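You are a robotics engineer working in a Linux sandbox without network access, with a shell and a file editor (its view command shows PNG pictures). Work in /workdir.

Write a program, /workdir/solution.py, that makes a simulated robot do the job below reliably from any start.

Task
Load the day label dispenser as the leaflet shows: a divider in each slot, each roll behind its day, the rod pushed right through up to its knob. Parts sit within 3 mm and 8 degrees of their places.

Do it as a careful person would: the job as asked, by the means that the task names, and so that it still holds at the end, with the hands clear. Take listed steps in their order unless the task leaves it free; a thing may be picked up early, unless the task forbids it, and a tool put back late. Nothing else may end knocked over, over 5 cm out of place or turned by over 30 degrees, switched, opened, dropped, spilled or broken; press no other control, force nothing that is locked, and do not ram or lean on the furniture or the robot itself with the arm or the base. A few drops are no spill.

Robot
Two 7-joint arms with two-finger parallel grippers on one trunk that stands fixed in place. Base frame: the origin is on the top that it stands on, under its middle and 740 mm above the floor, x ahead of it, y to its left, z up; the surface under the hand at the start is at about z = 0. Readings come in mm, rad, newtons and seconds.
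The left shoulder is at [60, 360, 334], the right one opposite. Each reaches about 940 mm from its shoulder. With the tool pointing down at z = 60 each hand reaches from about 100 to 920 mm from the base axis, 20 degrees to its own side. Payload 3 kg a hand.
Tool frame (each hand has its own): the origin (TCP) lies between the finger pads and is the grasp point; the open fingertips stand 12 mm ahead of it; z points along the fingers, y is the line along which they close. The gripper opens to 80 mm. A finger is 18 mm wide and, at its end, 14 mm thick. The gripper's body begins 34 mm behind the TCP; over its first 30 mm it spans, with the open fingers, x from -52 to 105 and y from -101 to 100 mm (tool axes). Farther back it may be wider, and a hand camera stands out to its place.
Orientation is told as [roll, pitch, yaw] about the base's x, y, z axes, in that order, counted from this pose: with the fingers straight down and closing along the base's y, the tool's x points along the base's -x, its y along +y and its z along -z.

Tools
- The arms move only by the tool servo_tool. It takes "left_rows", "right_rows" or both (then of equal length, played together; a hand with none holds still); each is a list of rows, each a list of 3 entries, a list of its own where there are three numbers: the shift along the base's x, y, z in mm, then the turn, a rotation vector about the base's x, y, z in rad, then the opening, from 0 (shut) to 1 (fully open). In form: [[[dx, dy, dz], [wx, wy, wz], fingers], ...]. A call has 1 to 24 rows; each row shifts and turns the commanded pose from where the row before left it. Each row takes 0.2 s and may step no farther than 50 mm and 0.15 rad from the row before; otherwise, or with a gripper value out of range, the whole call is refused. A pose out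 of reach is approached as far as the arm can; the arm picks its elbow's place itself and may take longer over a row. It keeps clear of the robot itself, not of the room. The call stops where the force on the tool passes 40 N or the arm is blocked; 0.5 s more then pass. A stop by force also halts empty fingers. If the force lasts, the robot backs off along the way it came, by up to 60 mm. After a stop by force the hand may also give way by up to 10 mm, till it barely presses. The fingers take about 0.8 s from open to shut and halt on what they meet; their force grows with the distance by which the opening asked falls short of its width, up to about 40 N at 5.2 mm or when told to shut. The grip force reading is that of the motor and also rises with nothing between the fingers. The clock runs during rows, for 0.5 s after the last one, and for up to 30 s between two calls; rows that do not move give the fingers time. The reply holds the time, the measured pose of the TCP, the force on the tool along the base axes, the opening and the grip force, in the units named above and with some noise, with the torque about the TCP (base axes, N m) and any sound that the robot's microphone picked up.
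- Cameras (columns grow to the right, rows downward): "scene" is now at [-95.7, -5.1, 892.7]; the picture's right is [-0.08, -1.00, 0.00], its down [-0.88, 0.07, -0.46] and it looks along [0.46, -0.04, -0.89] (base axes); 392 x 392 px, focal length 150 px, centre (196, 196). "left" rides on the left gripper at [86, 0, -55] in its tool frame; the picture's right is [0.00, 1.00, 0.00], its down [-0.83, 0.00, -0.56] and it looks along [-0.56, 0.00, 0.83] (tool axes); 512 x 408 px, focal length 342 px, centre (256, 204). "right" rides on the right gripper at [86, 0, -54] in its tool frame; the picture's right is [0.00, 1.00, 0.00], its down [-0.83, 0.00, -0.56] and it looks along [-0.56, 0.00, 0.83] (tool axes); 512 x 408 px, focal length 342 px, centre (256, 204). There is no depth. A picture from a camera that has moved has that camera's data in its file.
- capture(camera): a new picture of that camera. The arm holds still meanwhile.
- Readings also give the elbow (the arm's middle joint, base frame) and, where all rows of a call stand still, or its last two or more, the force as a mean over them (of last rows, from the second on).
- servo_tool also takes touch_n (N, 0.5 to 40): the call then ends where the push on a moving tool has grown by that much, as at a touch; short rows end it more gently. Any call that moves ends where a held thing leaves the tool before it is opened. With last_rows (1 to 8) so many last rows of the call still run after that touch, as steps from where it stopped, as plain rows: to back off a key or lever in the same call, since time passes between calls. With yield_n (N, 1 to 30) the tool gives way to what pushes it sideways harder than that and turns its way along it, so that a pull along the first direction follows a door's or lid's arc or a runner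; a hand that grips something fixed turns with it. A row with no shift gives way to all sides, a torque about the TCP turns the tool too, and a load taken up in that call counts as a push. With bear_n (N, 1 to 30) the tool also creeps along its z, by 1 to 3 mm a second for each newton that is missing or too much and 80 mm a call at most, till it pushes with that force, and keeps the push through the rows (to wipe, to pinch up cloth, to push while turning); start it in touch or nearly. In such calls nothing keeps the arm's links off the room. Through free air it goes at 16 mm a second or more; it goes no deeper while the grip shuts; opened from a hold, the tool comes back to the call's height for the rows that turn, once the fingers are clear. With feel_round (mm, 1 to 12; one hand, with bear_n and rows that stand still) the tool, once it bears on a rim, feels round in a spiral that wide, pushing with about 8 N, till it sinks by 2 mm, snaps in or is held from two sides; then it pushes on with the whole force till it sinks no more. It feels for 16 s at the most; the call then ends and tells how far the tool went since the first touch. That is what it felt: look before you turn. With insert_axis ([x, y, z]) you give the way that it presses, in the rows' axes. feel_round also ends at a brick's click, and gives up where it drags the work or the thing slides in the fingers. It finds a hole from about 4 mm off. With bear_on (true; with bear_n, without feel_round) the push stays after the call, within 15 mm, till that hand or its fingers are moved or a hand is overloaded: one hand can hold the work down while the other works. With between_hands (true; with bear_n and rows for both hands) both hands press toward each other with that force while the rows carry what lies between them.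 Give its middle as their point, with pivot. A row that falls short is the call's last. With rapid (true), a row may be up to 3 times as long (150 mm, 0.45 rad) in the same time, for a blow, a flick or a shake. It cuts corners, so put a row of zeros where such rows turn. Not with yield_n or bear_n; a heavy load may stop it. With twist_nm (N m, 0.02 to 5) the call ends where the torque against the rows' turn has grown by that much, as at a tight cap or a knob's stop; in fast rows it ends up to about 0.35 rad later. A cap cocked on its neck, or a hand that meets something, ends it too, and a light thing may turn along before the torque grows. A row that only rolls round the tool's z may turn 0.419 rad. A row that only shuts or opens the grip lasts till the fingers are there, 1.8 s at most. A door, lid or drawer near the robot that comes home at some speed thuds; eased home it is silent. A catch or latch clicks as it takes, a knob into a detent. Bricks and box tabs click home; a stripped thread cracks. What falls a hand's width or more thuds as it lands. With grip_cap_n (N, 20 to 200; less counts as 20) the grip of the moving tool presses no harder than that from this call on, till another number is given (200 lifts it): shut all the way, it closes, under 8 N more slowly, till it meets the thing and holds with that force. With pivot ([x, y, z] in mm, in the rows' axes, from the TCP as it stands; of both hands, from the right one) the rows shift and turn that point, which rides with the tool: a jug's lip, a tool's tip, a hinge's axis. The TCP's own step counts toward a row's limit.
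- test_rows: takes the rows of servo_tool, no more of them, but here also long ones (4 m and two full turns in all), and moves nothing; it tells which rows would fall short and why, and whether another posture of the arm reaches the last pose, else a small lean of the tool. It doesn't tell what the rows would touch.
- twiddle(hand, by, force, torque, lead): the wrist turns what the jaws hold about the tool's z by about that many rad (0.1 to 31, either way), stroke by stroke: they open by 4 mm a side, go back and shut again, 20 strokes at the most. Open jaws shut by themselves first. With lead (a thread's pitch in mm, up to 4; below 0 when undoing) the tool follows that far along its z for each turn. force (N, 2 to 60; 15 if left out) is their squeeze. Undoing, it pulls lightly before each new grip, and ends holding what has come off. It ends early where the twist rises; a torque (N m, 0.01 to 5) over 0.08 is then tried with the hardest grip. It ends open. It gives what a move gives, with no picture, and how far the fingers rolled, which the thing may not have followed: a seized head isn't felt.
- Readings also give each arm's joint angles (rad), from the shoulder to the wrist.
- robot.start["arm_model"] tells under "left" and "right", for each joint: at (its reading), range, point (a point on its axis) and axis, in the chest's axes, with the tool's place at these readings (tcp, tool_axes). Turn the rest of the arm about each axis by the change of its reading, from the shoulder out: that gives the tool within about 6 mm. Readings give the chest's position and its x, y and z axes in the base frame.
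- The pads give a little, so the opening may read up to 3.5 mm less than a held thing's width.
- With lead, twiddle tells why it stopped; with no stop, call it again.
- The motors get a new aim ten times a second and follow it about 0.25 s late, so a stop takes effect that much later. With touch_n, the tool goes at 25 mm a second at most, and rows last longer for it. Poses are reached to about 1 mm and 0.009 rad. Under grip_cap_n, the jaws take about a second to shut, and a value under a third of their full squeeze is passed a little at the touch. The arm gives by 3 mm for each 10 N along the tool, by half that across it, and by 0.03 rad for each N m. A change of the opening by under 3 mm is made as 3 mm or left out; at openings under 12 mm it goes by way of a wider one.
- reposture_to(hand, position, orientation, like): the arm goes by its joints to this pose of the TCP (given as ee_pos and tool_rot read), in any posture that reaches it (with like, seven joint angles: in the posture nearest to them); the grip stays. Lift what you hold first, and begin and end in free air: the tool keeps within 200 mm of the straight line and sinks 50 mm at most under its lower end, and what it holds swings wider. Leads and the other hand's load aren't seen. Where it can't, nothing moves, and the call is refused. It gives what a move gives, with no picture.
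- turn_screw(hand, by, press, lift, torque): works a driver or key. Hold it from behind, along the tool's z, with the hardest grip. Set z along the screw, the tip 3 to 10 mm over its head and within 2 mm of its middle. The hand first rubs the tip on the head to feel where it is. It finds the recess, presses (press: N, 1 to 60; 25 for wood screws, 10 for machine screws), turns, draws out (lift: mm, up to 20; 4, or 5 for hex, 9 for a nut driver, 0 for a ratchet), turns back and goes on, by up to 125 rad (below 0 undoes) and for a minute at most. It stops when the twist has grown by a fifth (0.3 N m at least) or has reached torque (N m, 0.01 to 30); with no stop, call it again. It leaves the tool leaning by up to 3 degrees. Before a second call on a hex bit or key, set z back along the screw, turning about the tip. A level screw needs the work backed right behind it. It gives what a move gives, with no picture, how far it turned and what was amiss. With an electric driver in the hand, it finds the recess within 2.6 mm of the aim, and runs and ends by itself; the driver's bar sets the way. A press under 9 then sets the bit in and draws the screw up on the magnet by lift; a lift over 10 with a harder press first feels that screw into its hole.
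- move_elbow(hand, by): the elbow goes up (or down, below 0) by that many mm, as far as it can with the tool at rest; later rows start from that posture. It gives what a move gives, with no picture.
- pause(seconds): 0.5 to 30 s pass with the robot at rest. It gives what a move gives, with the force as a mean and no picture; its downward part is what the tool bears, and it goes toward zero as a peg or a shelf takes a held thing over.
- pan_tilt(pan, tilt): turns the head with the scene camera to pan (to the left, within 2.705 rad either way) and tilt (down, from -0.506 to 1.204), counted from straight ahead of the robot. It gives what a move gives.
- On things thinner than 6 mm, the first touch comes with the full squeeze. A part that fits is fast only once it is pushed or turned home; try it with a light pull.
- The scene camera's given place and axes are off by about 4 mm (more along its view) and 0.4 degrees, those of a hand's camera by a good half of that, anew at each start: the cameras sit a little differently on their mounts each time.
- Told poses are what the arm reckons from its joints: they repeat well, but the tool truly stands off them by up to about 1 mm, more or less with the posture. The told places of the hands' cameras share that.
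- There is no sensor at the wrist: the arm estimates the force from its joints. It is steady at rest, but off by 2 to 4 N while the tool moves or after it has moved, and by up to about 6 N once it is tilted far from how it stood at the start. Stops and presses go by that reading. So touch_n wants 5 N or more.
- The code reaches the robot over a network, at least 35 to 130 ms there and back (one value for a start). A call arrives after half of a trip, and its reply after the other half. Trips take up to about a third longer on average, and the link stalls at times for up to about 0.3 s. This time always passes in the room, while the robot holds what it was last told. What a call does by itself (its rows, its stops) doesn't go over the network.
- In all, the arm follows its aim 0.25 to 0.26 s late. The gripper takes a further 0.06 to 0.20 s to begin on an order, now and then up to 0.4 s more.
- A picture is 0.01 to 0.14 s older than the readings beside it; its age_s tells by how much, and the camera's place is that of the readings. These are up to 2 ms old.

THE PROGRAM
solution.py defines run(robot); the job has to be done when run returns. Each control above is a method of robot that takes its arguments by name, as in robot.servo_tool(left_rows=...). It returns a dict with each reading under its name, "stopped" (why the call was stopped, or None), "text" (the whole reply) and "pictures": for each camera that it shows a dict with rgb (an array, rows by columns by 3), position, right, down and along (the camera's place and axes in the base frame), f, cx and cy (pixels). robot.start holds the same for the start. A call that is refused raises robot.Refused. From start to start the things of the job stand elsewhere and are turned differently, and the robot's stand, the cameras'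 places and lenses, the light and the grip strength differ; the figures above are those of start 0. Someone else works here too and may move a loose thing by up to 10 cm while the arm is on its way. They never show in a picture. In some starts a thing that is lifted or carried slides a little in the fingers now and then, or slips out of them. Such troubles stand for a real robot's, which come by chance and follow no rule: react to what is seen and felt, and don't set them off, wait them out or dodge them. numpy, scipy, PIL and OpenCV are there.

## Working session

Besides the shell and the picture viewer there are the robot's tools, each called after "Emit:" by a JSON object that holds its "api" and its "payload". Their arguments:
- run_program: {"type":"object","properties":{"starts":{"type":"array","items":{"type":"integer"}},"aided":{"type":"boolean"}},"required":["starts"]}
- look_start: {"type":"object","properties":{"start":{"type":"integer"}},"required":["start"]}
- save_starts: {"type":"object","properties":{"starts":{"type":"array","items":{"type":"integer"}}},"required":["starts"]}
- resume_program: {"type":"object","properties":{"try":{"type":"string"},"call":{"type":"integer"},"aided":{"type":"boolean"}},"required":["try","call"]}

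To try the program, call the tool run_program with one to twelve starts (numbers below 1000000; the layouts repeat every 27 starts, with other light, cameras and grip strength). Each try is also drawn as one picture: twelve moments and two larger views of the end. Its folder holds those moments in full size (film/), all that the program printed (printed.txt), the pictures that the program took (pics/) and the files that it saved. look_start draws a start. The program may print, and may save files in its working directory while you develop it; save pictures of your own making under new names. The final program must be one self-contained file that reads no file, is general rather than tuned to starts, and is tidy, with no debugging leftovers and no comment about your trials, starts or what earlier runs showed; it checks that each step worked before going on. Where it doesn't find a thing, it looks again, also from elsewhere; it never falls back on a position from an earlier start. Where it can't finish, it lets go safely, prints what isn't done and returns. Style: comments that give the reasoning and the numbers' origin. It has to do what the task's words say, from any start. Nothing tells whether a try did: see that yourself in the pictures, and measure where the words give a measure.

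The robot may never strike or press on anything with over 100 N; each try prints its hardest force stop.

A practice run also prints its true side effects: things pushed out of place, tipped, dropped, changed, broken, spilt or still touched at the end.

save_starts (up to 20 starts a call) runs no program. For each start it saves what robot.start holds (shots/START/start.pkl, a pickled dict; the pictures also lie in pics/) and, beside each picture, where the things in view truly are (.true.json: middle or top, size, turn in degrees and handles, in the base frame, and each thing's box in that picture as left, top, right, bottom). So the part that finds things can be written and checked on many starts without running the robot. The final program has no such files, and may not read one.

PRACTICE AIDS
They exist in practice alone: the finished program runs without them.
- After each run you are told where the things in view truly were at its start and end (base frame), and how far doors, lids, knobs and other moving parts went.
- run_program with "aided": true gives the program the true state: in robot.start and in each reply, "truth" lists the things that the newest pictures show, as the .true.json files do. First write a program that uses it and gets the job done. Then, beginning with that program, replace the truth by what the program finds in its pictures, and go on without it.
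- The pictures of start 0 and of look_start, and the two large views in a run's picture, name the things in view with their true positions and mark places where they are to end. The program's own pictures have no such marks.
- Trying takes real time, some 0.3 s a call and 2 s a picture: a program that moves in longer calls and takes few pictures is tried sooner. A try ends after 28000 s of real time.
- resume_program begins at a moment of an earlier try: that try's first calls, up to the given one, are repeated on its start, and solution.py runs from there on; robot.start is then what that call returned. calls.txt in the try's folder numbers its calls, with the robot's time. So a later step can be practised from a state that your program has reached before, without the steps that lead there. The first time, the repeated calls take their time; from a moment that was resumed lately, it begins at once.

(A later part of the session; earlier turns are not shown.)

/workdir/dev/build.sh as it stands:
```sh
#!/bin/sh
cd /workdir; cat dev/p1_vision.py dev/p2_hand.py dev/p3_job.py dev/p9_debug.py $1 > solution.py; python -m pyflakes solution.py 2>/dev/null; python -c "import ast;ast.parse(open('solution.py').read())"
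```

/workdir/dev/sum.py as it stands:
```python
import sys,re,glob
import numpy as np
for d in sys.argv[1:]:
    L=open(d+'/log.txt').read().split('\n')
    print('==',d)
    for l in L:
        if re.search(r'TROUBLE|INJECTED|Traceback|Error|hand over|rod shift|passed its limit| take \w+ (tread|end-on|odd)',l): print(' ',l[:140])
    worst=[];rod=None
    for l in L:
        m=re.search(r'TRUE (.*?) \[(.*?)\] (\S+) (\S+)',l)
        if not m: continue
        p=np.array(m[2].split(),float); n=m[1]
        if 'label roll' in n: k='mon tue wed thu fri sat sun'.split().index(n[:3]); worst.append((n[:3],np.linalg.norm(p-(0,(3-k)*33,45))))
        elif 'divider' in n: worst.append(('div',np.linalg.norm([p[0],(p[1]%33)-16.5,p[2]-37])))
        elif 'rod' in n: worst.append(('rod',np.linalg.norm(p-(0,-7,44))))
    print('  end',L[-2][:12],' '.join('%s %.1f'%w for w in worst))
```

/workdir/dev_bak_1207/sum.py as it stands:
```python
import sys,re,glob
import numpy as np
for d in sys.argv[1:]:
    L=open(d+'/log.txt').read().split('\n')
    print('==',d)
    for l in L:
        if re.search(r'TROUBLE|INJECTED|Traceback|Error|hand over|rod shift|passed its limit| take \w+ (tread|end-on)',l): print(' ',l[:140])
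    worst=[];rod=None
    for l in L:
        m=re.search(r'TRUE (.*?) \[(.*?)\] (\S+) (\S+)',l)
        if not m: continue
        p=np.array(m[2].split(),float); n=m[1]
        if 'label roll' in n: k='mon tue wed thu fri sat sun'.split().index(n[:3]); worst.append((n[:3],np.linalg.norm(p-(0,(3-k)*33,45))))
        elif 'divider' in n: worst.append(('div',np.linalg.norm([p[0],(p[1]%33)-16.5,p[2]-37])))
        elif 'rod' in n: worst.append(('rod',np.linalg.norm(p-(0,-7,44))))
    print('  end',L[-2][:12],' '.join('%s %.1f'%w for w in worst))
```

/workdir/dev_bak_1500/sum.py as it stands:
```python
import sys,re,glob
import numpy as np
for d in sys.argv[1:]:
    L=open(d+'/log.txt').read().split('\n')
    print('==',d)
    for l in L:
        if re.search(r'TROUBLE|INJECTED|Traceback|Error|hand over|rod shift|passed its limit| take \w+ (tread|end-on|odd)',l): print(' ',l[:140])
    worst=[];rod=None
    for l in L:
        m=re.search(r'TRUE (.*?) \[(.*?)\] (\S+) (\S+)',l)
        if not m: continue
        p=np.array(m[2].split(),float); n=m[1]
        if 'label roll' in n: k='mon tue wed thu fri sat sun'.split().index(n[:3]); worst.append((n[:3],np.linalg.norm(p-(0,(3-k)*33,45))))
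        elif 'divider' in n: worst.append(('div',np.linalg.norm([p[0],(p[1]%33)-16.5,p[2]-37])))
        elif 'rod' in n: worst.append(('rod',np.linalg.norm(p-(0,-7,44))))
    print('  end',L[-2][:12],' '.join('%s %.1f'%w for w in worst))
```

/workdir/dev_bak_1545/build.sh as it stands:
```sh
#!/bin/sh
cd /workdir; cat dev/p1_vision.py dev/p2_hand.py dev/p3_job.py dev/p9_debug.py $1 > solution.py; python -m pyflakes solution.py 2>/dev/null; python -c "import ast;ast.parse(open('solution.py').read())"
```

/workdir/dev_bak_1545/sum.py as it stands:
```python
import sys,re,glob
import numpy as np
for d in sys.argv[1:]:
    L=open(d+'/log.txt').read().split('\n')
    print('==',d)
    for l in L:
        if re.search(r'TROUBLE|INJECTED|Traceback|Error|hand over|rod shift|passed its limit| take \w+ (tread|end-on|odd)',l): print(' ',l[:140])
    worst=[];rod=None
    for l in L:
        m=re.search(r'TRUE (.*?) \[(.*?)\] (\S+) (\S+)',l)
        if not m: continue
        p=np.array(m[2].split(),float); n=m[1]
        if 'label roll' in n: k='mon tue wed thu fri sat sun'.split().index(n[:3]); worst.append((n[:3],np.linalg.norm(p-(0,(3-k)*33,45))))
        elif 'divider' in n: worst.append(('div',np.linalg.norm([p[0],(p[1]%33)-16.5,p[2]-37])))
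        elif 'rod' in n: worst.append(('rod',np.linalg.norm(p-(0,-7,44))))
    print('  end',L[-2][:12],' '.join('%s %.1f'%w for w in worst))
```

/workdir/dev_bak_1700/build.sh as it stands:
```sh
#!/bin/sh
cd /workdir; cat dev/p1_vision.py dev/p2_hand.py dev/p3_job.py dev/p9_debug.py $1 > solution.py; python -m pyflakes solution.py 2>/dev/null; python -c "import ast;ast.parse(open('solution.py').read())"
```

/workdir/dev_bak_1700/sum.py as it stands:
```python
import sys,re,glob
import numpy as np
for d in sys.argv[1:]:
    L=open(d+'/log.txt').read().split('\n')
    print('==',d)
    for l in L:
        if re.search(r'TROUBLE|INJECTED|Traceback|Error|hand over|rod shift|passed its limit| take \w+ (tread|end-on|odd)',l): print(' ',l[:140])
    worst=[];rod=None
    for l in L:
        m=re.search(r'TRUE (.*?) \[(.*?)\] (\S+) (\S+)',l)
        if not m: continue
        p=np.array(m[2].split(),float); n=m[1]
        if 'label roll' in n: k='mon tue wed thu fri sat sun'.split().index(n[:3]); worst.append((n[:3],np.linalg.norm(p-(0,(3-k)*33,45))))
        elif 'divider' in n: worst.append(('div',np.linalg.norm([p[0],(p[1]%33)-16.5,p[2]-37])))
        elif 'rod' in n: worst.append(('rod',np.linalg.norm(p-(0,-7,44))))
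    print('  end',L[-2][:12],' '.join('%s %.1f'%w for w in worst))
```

Emit:
{"api": "run_program", "payload": {"starts": [74,68,73,72,54,55,56,57], "aided": true}}

```text
start 74: the program ran to its end; ended at 503 s after 420 calls; force stops 0; side effects: none; picture: runs/055_start74/film.png
truly, at the start (base frame, mm): day label dispenser middle [355.0, -89.0, 33.0], turned -107.0 degrees; monday label roll middle [357.0, 198.0, 31.0], turned -90.0 degrees; tuesday label roll middle [232.0, 186.0, 31.0], turned -90.0 degrees; wednesday label roll middle [232.0, 302.0, 31.0], turned -90.0 degrees; thursday label roll middle [357.0, 136.0, 31.0], turned -90.0 degrees; friday label roll middle [232.0, 244.0, 31.0], turned -90.0 degrees; saturday label roll middle [357.0, 260.0, 31.0], turned -90.0 degrees; sunday label roll middle [232.0, 128.0, 31.0], turned -90.0 degrees; roll divider middle [232.0, -295.0, 36.0], turned -90.0 degrees; roll divider middle [232.0, -345.0, 36.0], turned -90.0 degrees; roll divider middle [232.0, -395.0, 36.0], turned -90.0 degrees; roll divider middle [347.0, -295.0, 36.0], turned -90.0 degrees; roll divider middle [347.0, -345.0, 36.0], turned -90.0 degrees; roll divider middle [347.0, -395.0, 36.0], turned -90.0 degrees; dispenser rod middle [335.0, -532.0, 17.0], turned -162.0 degrees; day label leaflet middle [597.0, -90.0, 133.0], turned -90.0 degrees
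truly, at the end (base frame, mm): day label dispenser middle [355.0, -89.0, 33.0], turned -107.0 degrees; monday label roll middle [393.0, 4.0, 45.0], turned -107.0 degrees; tuesday label roll middle [383.0, -28.0, 45.0], turned -107.0 degrees; wednesday label roll middle [373.0, -59.0, 45.0], turned -107.0 degrees; thursday label roll middle [363.0, -91.0, 45.0], turned -107.0 degrees; friday label roll middle [355.0, -123.0, 45.0], turned -106.0 degrees; saturday label roll middle [346.0, -155.0, 45.0], turned -107.0 degrees; sunday label roll middle [336.0, -186.0, 45.0], turned -106.0 degrees; roll divider middle [368.0, -76.0, 37.0], turned -107.0 degrees; roll divider middle [340.0, -170.0, 37.0], turned -107.0 degrees; roll divider middle [359.0, -107.0, 37.0], turned -107.0 degrees; roll divider middle [349.0, -138.0, 37.0], turned -107.0 degrees; dispenser rod middle [362.0, -98.0, 44.0], turned -107.0 degrees; black divider tray middle [327.0, -398.0, 10.0], turned -90.0 degrees; white roll tray middle [327.0, 215.0, 6.0], turned -90.0 degrees

start 68: the program ran to its end; ended at 484 s after 430 calls; force stops 0; side effects: none; picture: runs/055_start68/film.png
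truly, at the start (base frame, mm): day label dispenser middle [330.0, -98.0, 33.0], turned -82.0 degrees; monday label roll middle [357.0, 198.0, 31.0], turned -90.0 degrees; tuesday label roll middle [232.0, 186.0, 31.0], turned -90.0 degrees; wednesday label roll middle [232.0, 302.0, 31.0], turned -90.0 degrees; thursday label roll middle [357.0, 136.0, 31.0], turned -90.0 degrees; friday label roll middle [232.0, 244.0, 31.0], turned -90.0 degrees; saturday label roll middle [357.0, 260.0, 31.0], turned -90.0 degrees; sunday label roll middle [232.0, 128.0, 31.0], turned -90.0 degrees; roll divider middle [232.0, -295.0, 36.0], turned -90.0 degrees; roll divider middle [232.0, -345.0, 36.0], turned -90.0 degrees; roll divider middle [232.0, -395.0, 36.0], turned -90.0 degrees; roll divider middle [347.0, -295.0, 36.0], turned -90.0 degrees; roll divider middle [347.0, -345.0, 36.0], turned -90.0 degrees; roll divider middle [347.0, -395.0, 36.0], turned -90.0 degrees; dispenser rod middle [243.0, -518.0, 17.0], turned 15.0 degrees; day label leaflet middle [597.0, -90.0, 133.0], turned -90.0 degrees
truly, at the end (base frame, mm): day label dispenser middle [330.0, -98.0, 33.0], turned -82.0 degrees; monday label roll middle [325.0, 1.0, 45.0], turned -82.0 degrees; tuesday label roll middle [329.0, -32.0, 45.0], turned -82.0 degrees; wednesday label roll middle [333.0, -64.0, 45.0], turned -82.0 degrees; thursday label roll middle [339.0, -97.0, 45.0], turned -82.0 degrees; friday label roll middle [343.0, -130.0, 45.0], turned -82.0 degrees; saturday label roll middle [348.0, -161.0, 45.0], turned -82.0 degrees; sunday label roll middle [351.0, -195.0, 45.0], turned -82.0 degrees; roll divider middle [341.0, -113.0, 37.0], turned -82.0 degrees; roll divider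 middle [344.0, -146.0, 37.0], turned -82.0 degrees; roll divider middle [336.0, -80.0, 37.0], turned -82.0 degrees; roll divider middle [349.0, -178.0, 37.0], turned -82.0 degrees; dispenser rod middle [338.0, -104.0, 44.0], turned -82.0 degrees; black divider tray middle [328.0, -399.0, 10.0], turned -90.0 degrees; white roll tray middle [327.0, 215.0, 6.0], turned -90.0 degrees

start 73: the program ran to its end; ended at 466 s after 415 calls; force stops 0; side effects: none; picture: runs/055_start73/film.png
truly, at the start (base frame, mm): day label dispenser middle [367.0, 11.0, 33.0], turned -101.0 degrees; monday label roll middle [357.0, 298.0, 31.0], turned -90.0 degrees; tuesday label roll middle [232.0, 286.0, 31.0], turned -90.0 degrees; wednesday label roll middle [232.0, 402.0, 31.0], turned -90.0 degrees; thursday label roll middle [357.0, 236.0, 31.0], turned -90.0 degrees; friday label roll middle [232.0, 344.0, 31.0], turned -90.0 degrees; saturday label roll middle [357.0, 360.0, 31.0], turned -90.0 degrees; sunday label roll middle [232.0, 228.0, 31.0], turned -90.0 degrees; roll divider middle [232.0, -295.0, 36.0], turned -90.0 degrees; dispenser rod middle [320.0, -413.0, 14.0], turned -164.0 degrees; day label leaflet middle [597.0, 10.0, 133.0], turned -90.0 degrees; white roll tray middle [327.0, 315.0, 6.0], turned -90.0 degrees
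truly, at the end (base frame, mm): day label dispenser middle [367.0, 11.0, 33.0], turned -101.0 degrees; monday label roll middle [395.0, 106.0, 45.0], turned -101.0 degrees; tuesday label roll middle [387.0, 74.0, 45.0], turned -101.0 degrees; wednesday label roll middle [380.0, 42.0, 45.0], turned -101.0 degrees; thursday label roll middle [376.0, 10.0, 45.0], turned -101.0 degrees; friday label roll middle [370.0, -23.0, 45.0], turned -100.0 degrees; saturday label roll middle [364.0, -55.0, 45.0], turned -101.0 degrees; sunday label roll middle [357.0, -88.0, 45.0], turned -101.0 degrees; roll divider middle [379.0, 26.0, 37.0], turned -102.0 degrees; roll divider middle [359.0, -71.0, 37.0], turned -101.0 degrees; roll divider middle [371.0, -7.0, 37.0], turned -102.0 degrees; roll divider middle [365.0, -39.0, 37.0], turned -101.0 degrees; dispenser rod middle [373.0, 3.0, 44.0], turned -101.0 degrees; white roll tray middle [327.0, 315.0, 6.0], turned -90.0 degrees; black divider tray middle [335.0, -302.0, 10.0], turned -83.0 degrees

start 72: the program ran to its end; ended at 530 s after 433 calls; force stops 0; side effects: none; picture: runs/055_start72/film.png
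truly, at the start (base frame, mm): day label dispenser middle [358.0, -74.0, 33.0], turned -88.0 degrees; monday label roll middle [357.0, 198.0, 31.0], turned -90.0 degrees; tuesday label roll middle [232.0, 186.0, 31.0], turned -90.0 degrees; wednesday label roll middle [234.0, 313.0, 31.0], turned -18.0 degrees; thursday label roll middle [357.0, 136.0, 31.0], turned -90.0 degrees; friday label roll middle [232.0, 244.0, 31.0], turned -90.0 degrees; saturday label roll middle [357.0, 260.0, 31.0], turned -90.0 degrees; sunday label roll middle [232.0, 128.0, 31.0], turned -90.0 degrees; roll divider middle [232.0, -295.0, 36.0], turned -90.0 degrees; roll divider middle [232.0, -345.0, 36.0], turned -90.0 degrees; roll divider middle [347.0, -295.0, 36.0], turned -90.0 degrees; roll divider middle [347.0, -345.0, 36.0], turned -90.0 degrees; roll divider middle [347.0, -395.0, 36.0], turned -90.0 degrees; dispenser rod middle [339.0, -518.0, 17.0], turned 160.0 degrees; day label leaflet middle [597.0, -90.0, 133.0], turned -90.0 degrees; white roll tray middle [327.0, 215.0, 6.0], turned -90.0 degrees
truly, at the end (base frame, mm): day label dispenser middle [358.0, -74.0, 33.0], turned -88.0 degrees; monday label roll middle [363.0, 25.0, 45.0], turned -89.0 degrees; tuesday label roll middle [363.0, -7.0, 45.0], turned -88.0 degrees; wednesday label roll middle [365.0, -42.0, 45.0], turned -89.0 degrees; thursday label roll middle [368.0, -73.0, 45.0], turned -87.0 degrees; friday label roll middle [367.0, -106.0, 45.0], turned -88.0 degrees; saturday label roll middle [369.0, -139.0, 45.0], turned -88.0 degrees; sunday label roll middle [370.0, -173.0, 45.0], turned -88.0 degrees; roll divider middle [366.0, -57.0, 37.0], turned -88.0 degrees; roll divider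 middle [369.0, -156.0, 37.0], turned -88.0 degrees; roll divider middle [367.0, -90.0, 37.0], turned -88.0 degrees; roll divider middle [368.0, -123.0, 37.0], turned -88.0 degrees; dispenser rod middle [367.0, -80.0, 44.0], turned -88.0 degrees; black divider tray middle [327.0, -396.0, 10.0], turned -90.0 degrees; white roll tray middle [327.0, 215.0, 6.0], turned -90.0 degrees

start 54: the program ran to its end; ended at 505 s after 432 calls; force stops 0; side effects: none; picture: runs/055_start54/film.png
truly, at the start (base frame, mm): day label dispenser middle [375.0, -80.0, 33.0], turned -88.0 degrees; monday label roll middle [351.0, 199.0, 31.0], turned -90.0 degrees; tuesday label roll middle [226.0, 187.0, 31.0], turned -90.0 degrees; wednesday label roll middle [225.0, 303.0, 31.0], turned -90.0 degrees; thursday label roll middle [351.0, 137.0, 31.0], turned -90.0 degrees; friday label roll middle [226.0, 245.0, 31.0], turned -90.0 degrees; saturday label roll middle [351.0, 261.0, 31.0], turned -90.0 degrees; sunday label roll middle [226.0, 129.0, 31.0], turned -90.0 degrees; roll divider middle [232.0, -295.0, 36.0], turned -90.0 degrees; roll divider middle [232.0, -345.0, 36.0], turned -90.0 degrees; roll divider middle [232.0, -395.0, 36.0], turned -90.0 degrees; roll divider middle [347.0, -395.0, 36.0], turned -90.0 degrees; dispenser rod middle [327.0, -470.0, 18.0], turned 180.0 degrees; day label leaflet middle [597.0, -90.0, 133.0], turned -90.0 degrees; black divider tray middle [327.0, -395.0, 10.0], turned -90.0 degrees; white roll tray middle [321.0, 216.0, 6.0], turned -90.0 degrees
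truly, at the end (base frame, mm): day label dispenser middle [374.0, -80.0, 33.0], turned -88.0 degrees; monday label roll middle [379.0, 18.0, 45.0], turned -88.0 degrees; tuesday label roll middle [380.0, -14.0, 45.0], turned -88.0 degrees; wednesday label roll middle [381.0, -48.0, 45.0], turned -88.0 degrees; thursday label roll middle [382.0, -81.0, 45.0], turned -88.0 degrees; friday label roll middle [383.0, -112.0, 45.0], turned -88.0 degrees; saturday label roll middle [384.0, -147.0, 45.0], turned -88.0 degrees; sunday label roll middle [385.0, -180.0, 45.0], turned -88.0 degrees; roll divider middle [383.0, -97.0, 37.0], turned -88.0 degrees; roll divider middle [385.0, -163.0, 37.0], turned -88.0 degrees; roll divider middle [382.0, -64.0, 37.0], turned -88.0 degrees; roll divider middle [385.0, -130.0, 37.0], turned -88.0 degrees; dispenser rod middle [382.0, -87.0, 44.0], turned -88.0 degrees; black divider tray middle [327.0, -392.0, 10.0], turned -90.0 degrees; white roll tray middle [321.0, 216.0, 6.0], turned -90.0 degrees

start 55: the program ran to its end; ended at 474 s after 423 calls; force stops 0; side effects: none; picture: runs/055_start55/film.png
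truly, at the start (base frame, mm): day label dispenser middle [333.0, -83.0, 33.0], turned -99.0 degrees; monday label roll middle [357.0, 198.0, 31.0], turned -90.0 degrees; tuesday label roll middle [232.0, 186.0, 31.0], turned -90.0 degrees; wednesday label roll middle [232.0, 302.0, 31.0], turned -90.0 degrees; thursday label roll middle [357.0, 136.0, 31.0], turned -90.0 degrees; friday label roll middle [232.0, 244.0, 31.0], turned -90.0 degrees; saturday label roll middle [357.0, 260.0, 31.0], turned -90.0 degrees; sunday label roll middle [232.0, 128.0, 31.0], turned -90.0 degrees; dispenser rod middle [327.0, -470.0, 18.0], turned -180.0 degrees; day label leaflet middle [597.0, -90.0, 133.0], turned -90.0 degrees; black divider tray middle [327.0, -395.0, 10.0], turned -90.0 degrees; white roll tray middle [327.0, 215.0, 6.0], turned -90.0 degrees
truly, at the end (base frame, mm): day label dispenser middle [333.0, -83.0, 33.0], turned -99.0 degrees; monday label roll middle [358.0, 13.0, 45.0], turned -100.0 degrees; tuesday label roll middle [352.0, -20.0, 45.0], turned -99.0 degrees; wednesday label roll middle [347.0, -52.0, 45.0], turned -99.0 degrees; thursday label roll middle [342.0, -86.0, 45.0], turned -99.0 degrees; friday label roll middle [336.0, -117.0, 45.0], turned -99.0 degrees; saturday label roll middle [330.0, -150.0, 45.0], turned -99.0 degrees; sunday label roll middle [326.0, -183.0, 45.0], turned -99.0 degrees; roll divider middle [343.0, -69.0, 37.0], turned -99.0 degrees; roll divider middle [333.0, -133.0, 37.0], turned -99.0 degrees; roll divider middle [338.0, -101.0, 37.0], turned -99.0 degrees; roll divider middle [328.0, -166.0, 37.0], turned -99.0 degrees; dispenser rod middle [340.0, -92.0, 44.0], turned -100.0 degrees; black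 divider tray middle [327.0, -394.0, 10.0], turned -90.0 degrees; white roll tray middle [327.0, 215.0, 6.0], turned -90.0 degrees

start 56: the program ran to its end; ended at 536 s after 469 calls; force stops 0; side effects: none; picture: runs/055_start56/film.png
truly, at the start (base frame, mm): day label dispenser middle [304.0, -99.0, 33.0], turned -94.0 degrees; monday label roll middle [357.0, 198.0, 31.0], turned -90.0 degrees; tuesday label roll middle [232.0, 186.0, 31.0], turned -90.0 degrees; wednesday label roll middle [232.0, 302.0, 31.0], turned -90.0 degrees; thursday label roll middle [357.0, 136.0, 31.0], turned -90.0 degrees; friday label roll middle [232.0, 244.0, 31.0], turned -90.0 degrees; saturday label roll middle [357.0, 260.0, 31.0], turned -90.0 degrees; sunday label roll middle [232.0, 128.0, 31.0], turned -90.0 degrees; dispenser rod middle [327.0, -470.0, 18.0], turned 180.0 degrees; day label leaflet middle [597.0, -90.0, 133.0], turned -90.0 degrees; black divider tray middle [327.0, -395.0, 10.0], turned -90.0 degrees; white roll tray middle [327.0, 215.0, 6.0], turned -90.0 degrees
truly, at the end (base frame, mm): day label dispenser middle [303.0, -98.0, 33.0], turned -94.0 degrees; monday label roll middle [317.0, 0.0, 45.0], turned -94.0 degrees; tuesday label roll middle [315.0, -33.0, 45.0], turned -94.0 degrees; wednesday label roll middle [313.0, -66.0, 45.0], turned -94.0 degrees; thursday label roll middle [311.0, -99.0, 45.0], turned -94.0 degrees; friday label roll middle [310.0, -133.0, 45.0], turned -94.0 degrees; saturday label roll middle [306.0, -165.0, 45.0], turned -94.0 degrees; sunday label roll middle [303.0, -197.0, 45.0], turned -94.0 degrees; roll divider middle [311.0, -116.0, 37.0], turned -94.0 degrees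; roll divider middle [308.0, -149.0, 37.0], turned -94.0 degrees; roll divider middle [312.0, -83.0, 37.0], turned -94.0 degrees; roll divider middle [305.0, -181.0, 37.0], turned -94.0 degrees; dispenser rod middle [310.0, -106.0, 44.0], turned -94.0 degrees; black divider tray middle [327.0, -396.0, 10.0], turned -90.0 degrees; white roll tray middle [327.0, 215.0, 6.0], turned -90.0 degrees

start 57: the program ran to its end; ended at 487 s after 413 calls; force stops 0; side effects: none; picture: runs/055_start57/film.png
truly, at the start (base frame, mm): day label dispenser middle [324.0, -90.0, 33.0], turned -72.0 degrees; monday label roll middle [357.0, 198.0, 31.0], turned -90.0 degrees; tuesday label roll middle [232.0, 186.0, 31.0], turned -90.0 degrees; wednesday label roll middle [232.0, 302.0, 31.0], turned -90.0 degrees; thursday label roll middle [357.0, 136.0, 31.0], turned -90.0 degrees; friday label roll middle [232.0, 244.0, 31.0], turned -90.0 degrees; saturday label roll middle [357.0, 260.0, 31.0], turned -90.0 degrees; sunday label roll middle [232.0, 128.0, 31.0], turned -90.0 degrees; roll divider middle [232.0, -295.0, 36.0], turned -90.0 degrees; roll divider middle [232.0, -345.0, 36.0], turned -90.0 degrees; roll divider middle [232.0, -395.0, 36.0], turned -90.0 degrees; roll divider middle [347.0, -295.0, 36.0], turned -90.0 degrees; roll divider middle [347.0, -345.0, 36.0], turned -90.0 degrees; roll divider middle [347.0, -395.0, 36.0], turned -90.0 degrees; dispenser rod middle [327.0, -470.0, 18.0], turned 180.0 degrees; day label leaflet middle [597.0, -90.0, 133.0], turned -90.0 degrees
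truly, at the end (base frame, mm): day label dispenser middle [324.0, -90.0, 33.0], turned -72.0 degrees; monday label roll middle [301.0, 7.0, 45.0], turned -72.0 degrees; tuesday label roll middle [312.0, -24.0, 45.0], turned -72.0 degrees; wednesday label roll middle [322.0, -57.0, 45.0], turned -72.0 degrees; thursday label roll middle [333.0, -88.0, 45.0], turned -72.0 degrees; friday label roll middle [343.0, -119.0, 45.0], turned -72.0 degrees; saturday label roll middle [353.0, -151.0, 45.0], turned -72.0 degrees; sunday label roll middle [362.0, -181.0, 45.0], turned -72.0 degrees; roll divider middle [338.0, -104.0, 37.0], turned -72.0 degrees; roll divider middle [348.0, -135.0, 37.0], turned -72.0 degrees; roll divider middle [327.0, -72.0, 37.0], turned -72.0 degrees; roll divider middle [357.0, -166.0, 37.0], turned -72.0 degrees; dispenser rod middle [334.0, -94.0, 44.0], turned -72.0 degrees; black divider tray middle [327.0, -396.0, 10.0], turned -90.0 degrees; white roll tray middle [327.0, 215.0, 6.0], turned -90.0 degrees
```

```bash
cd /workdir; python dev/sum.py runs/055_*/ 2>&1 | head -80; grep -h "rod bite" runs/055_*/log.txt; for s in 017_start17 031_start117 031_start122; do grep -B6 -A2 "TROUBLE the part slipped" runs/$s/log.txt | cut -c1-200; echo; done
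```

```text
== runs/055_start54/
  end [432 505s]   mon 1.2 tue 0.3 wed 1.4 thu 1.4 fri 0.9 sat 1.5 sun 1.6 div 0.9 div 0.8 div 0.9 div 0.8 div 0.8 div 1.1 rod 0.8
== runs/055_start55/
  end [423 474s]   mon 1.2 tue 0.9 wed 0.5 thu 1.8 fri 0.2 sat 1.2 sun 0.9 div 1.4 div 0.7 div 1.0 div 0.9 div 0.6 rod 0.8
== runs/055_start56/
  [210 239s] TROUBLE the part slipped out of the fingers
  end [469 536s]   mon 1.4 tue 1.1 wed 0.9 thu 0.6 fri 1.7 sat 1.0 sun 1.6 div 1.1 div 1.0 div 1.3 div 1.1 div 0.7 rod 1.1
== runs/055_start57/
  end [413 487s]   mon 0.6 tue 0.7 wed 1.0 thu 1.1 fri 0.8 sat 1.0 sun 0.9 div 0.4 div 1.2 div 0.8 div 1.1 div 0.3 div 0.6 rod 0.2
== runs/055_start68/
  end [430 484s]   mon 0.4 tue 0.6 wed 0.9 thu 0.7 fri 0.5 sat 1.3 sun 1.2 div 0.9 div 0.3 div 1.3 div 0.6 div 0.5 div 1.0 rod 1.4
== runs/055_start72/
  end [433 530s]   mon 0.2 tue 1.4 wed 1.4 thu 1.7 fri 0.9 sat 0.7 sun 0.4 div 0.4 div 0.2 div 0.4 div 0.3 div 0.2 div 0.3 rod 0.8
== runs/055_start73/
  end [415 466s]   mon 1.0 tue 0.9 wed 1.7 thu 0.9 fri 0.9 sat 1.3 sun 0.6 div 0.6 div 0.9 div 0.8 div 1.2 div 0.9 rod 1.1
== runs/055_start74/
  end [420 503s]   mon 1.2 tue 0.6 wed 1.0 thu 0.5 fri 1.5 sat 2.2 sun 1.8 div 0.6 div 0.3 div 1.1 div 0.4 div 0.8 div 0.9 rod 0.9
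[371 416s] rod bite [16.6683 16.6317 16.5951 16.5585] 3360
[349 374s] rod bite [16.465  16.3285 16.1919 16.0553] 1800
[372 403s] rod bite [17.4836 17.4387 17.3937 17.3488] 2880
[340 381s] rod bite [18.0384 17.924  17.8095 17.695 ] 3120
[339 381s] rod bite [ 4.7062  4.5756 14.945  14.8143] 2760
[348 403s] rod bite [ 4.0812 15.3155 16.0497 16.784 ] 2280
[339 380s] rod bite [3.6861 4.4537 5.2213 5.9888] 1920
[357 415s] rod bite [4.5264 3.3858 2.2452 1.1046] 2520
[430 461s] held rod <[-0.   -0.03 -2.  ] [-1. -0.  0.]> <[-0.29 -0.01  0.02] [0.11 0.   0.12]> 8.45 0.88
[433 466s] rod in 118.22
[433 466s] TROUBLE the rod doesn't go in
[437 475s] TROUBLE the right hand didn't get where it was sent
[441 478s] dispenser None 0.00
[443 479s]    ! ['heard: thud, thud', 'stopped in row 6 (right hand): the held thing left the tool; the commanded pose is now the'] [-2.5, 0.0, -0.8] [375.2, -60.5, 342.5]
[443 479s] TROUBLE the part slipped out of the fingers
[447 483s] dispenser None 0.00
[452 488s] dispenser <[439.02 -13.71   1.05] [  0.     0.   -62.37]> 0.97
[461 497s]    off right [-1.3 -1.7  0.1] [-0.002 -0.003 -0.003]
[461 497s] rod guess <[377.18 -33.78  18.  ] [  0.   -0.  -64.5]> 4.14
[465 501s] rod <[380.9  -48.97  34.59] [  3.76  -2.56 -68.28]> 3.54 0.68
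[467 501s] rod plan 0.00 1 0.00 0.38
[472 511s]    ! ['stopped in row 9 (right hand): the held thing left the tool; the commanded pose is now the'] [-1.7, 0.0, -0.7] [354.9, -169.8, 111.6]
[472 511s] TROUBLE the part slipped out of the fingers
[475 516s]    ! ['stops so far: 1, the hardest at 42 N', 'stopped in row 14 (right hand): the force on the tool passed its limit at 42 N (the readin'] [-6.3, 5.2, 1.5] [376.8, -79.2, 169.3]
[475 516s] TROUBLE the right hand didn't get where it was sent

[362 388s] bay 6 <[ 1.54 -1.08  0.  ] [ 0.    0.   -0.28]> 0.66 2.75 True
[367 396s] rod guess <[ 163.28 -613.1    18.  ] [  0.    0.  133.5]> 5.92
[372 399s] rod <[ 162.9  -613.66   19.45] [  0.25   0.57 133.49]> 6.27 0.75
[374 399s] rod plan <[   0. -172.    0.] [-127.28  127.28    0.  ]> 0.00
[377 408s] felt 1.02
[381 421s]    ! ['heard: thud', 'stopped in row 13 (right hand): the held thing left the tool; the commanded pose is now th'] [1.1, -0.2, 0.5] [364.2, -430.8, 121.6]
[381 421s] TROUBLE the part slipped out of the fingers
[385 427s] dispenser <[385.02 -99.62   0.23] [ 0.    0.   -7.49]> 1.00
[387 428s] dispenser <[ 385.21 -100.      0.67] [ 0.    0.   -7.56]> 0.98

[233 254s]    test right hand would fall short: row 15 (row 15: the arm would meet the other arm; short by 27.0 mm and 0.0 rad; another posture of the arm reaches the la [399.  471.2 299.5] [ 54.9 361
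[234 254s]    test right hand would fall short: row 15 (row 15: the arm is stretched; short by 43.0 mm and 0.017 rad; another posture of the arm reaches the last pose)
[239 262s] inspect Wednesday roll <[229.75 303.33  29.87] [0.   0.   0.37]> 0.76
[240 262s] take right faces <[241.77 303.41  50.65] [   0.48 -149.94    0.13]> 4.32
[242 267s] felt 0.87
[245 271s]    ! ['stopped in row 3 (right hand): the held thing left the tool; the commanded pose is now the'] [-1.0, 3.3, 1.3] [241.4, 303.5, 134.2]
[245 271s] TROUBLE the part slipped out of the fingers
[247 274s] dispenser <[337.46 -95.72  -1.03] [0.   0.   8.43]> 1.00
[247 274s] bay 2 <[0. 0. 0.] [0. 0. 0.]> 0.00 None False
```

```bash
cd /workdir; for f in runs/0[2-5]*/log.txt; do if ! grep -q INJECTED $f; then awk -v f=$f '/\] felt /{t0=$2+0} /left the tool/{ n=split($0,a,"] \\["); print f, ($2+0)-t0, a[n], ($0 ~ /thud/)?"thud":""}' $f; fi; done | cut -c1-120; cat dev/e_drop.py
```

```text
runs/031_start117/log.txt 13 364.2, -430.8, 121.6] thud
runs/031_start122/log.txt 4 241.4, 303.5, 134.2] 
runs/045_start31/log.txt 2 369.5, 259.6, 71.1] 
runs/045_start32/log.txt 4 371.8, 135.5, 124.6] 
runs/045_start32/log.txt 4 373.9, 135.6, 145.2] 
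runs/045_start32/log.txt 5 249.0, 118.7, 146.2] 
runs/045_start34/log.txt 6 350.5, -448.1, 131.8] thud
runs/051_start43/log.txt 2 247.0, 127.8, 71.3] 
runs/053_start45/log.txt 4 246.2, 186.1, 73.7] 
runs/053_start46/log.txt 3 371.9, 298.0, 75.6] 
runs/053_start47/log.txt 3 371.1, 198.7, 71.7] 
runs/054_start33/log.txt 3 372.4, 136.3, 132.9] 
runs/054_start47/log.txt 4 246.1, 303.0, 145.2] 
runs/054_start47/log.txt 3 371.3, 260.4, 71.0] 
runs/054_start47/log.txt 3 335.8, -530.7, 73.1] 
runs/055_start56/log.txt 3 246.3, 186.7, 71.3] 
OFF = 3.0
DROP.update(p=0.3, span=(0.5, 6.5), kinds='rx', max=3)
```

```bash
cd /workdir; sh dev/build.sh dev/e_drop.py; echo ok
```

```text
ok
```

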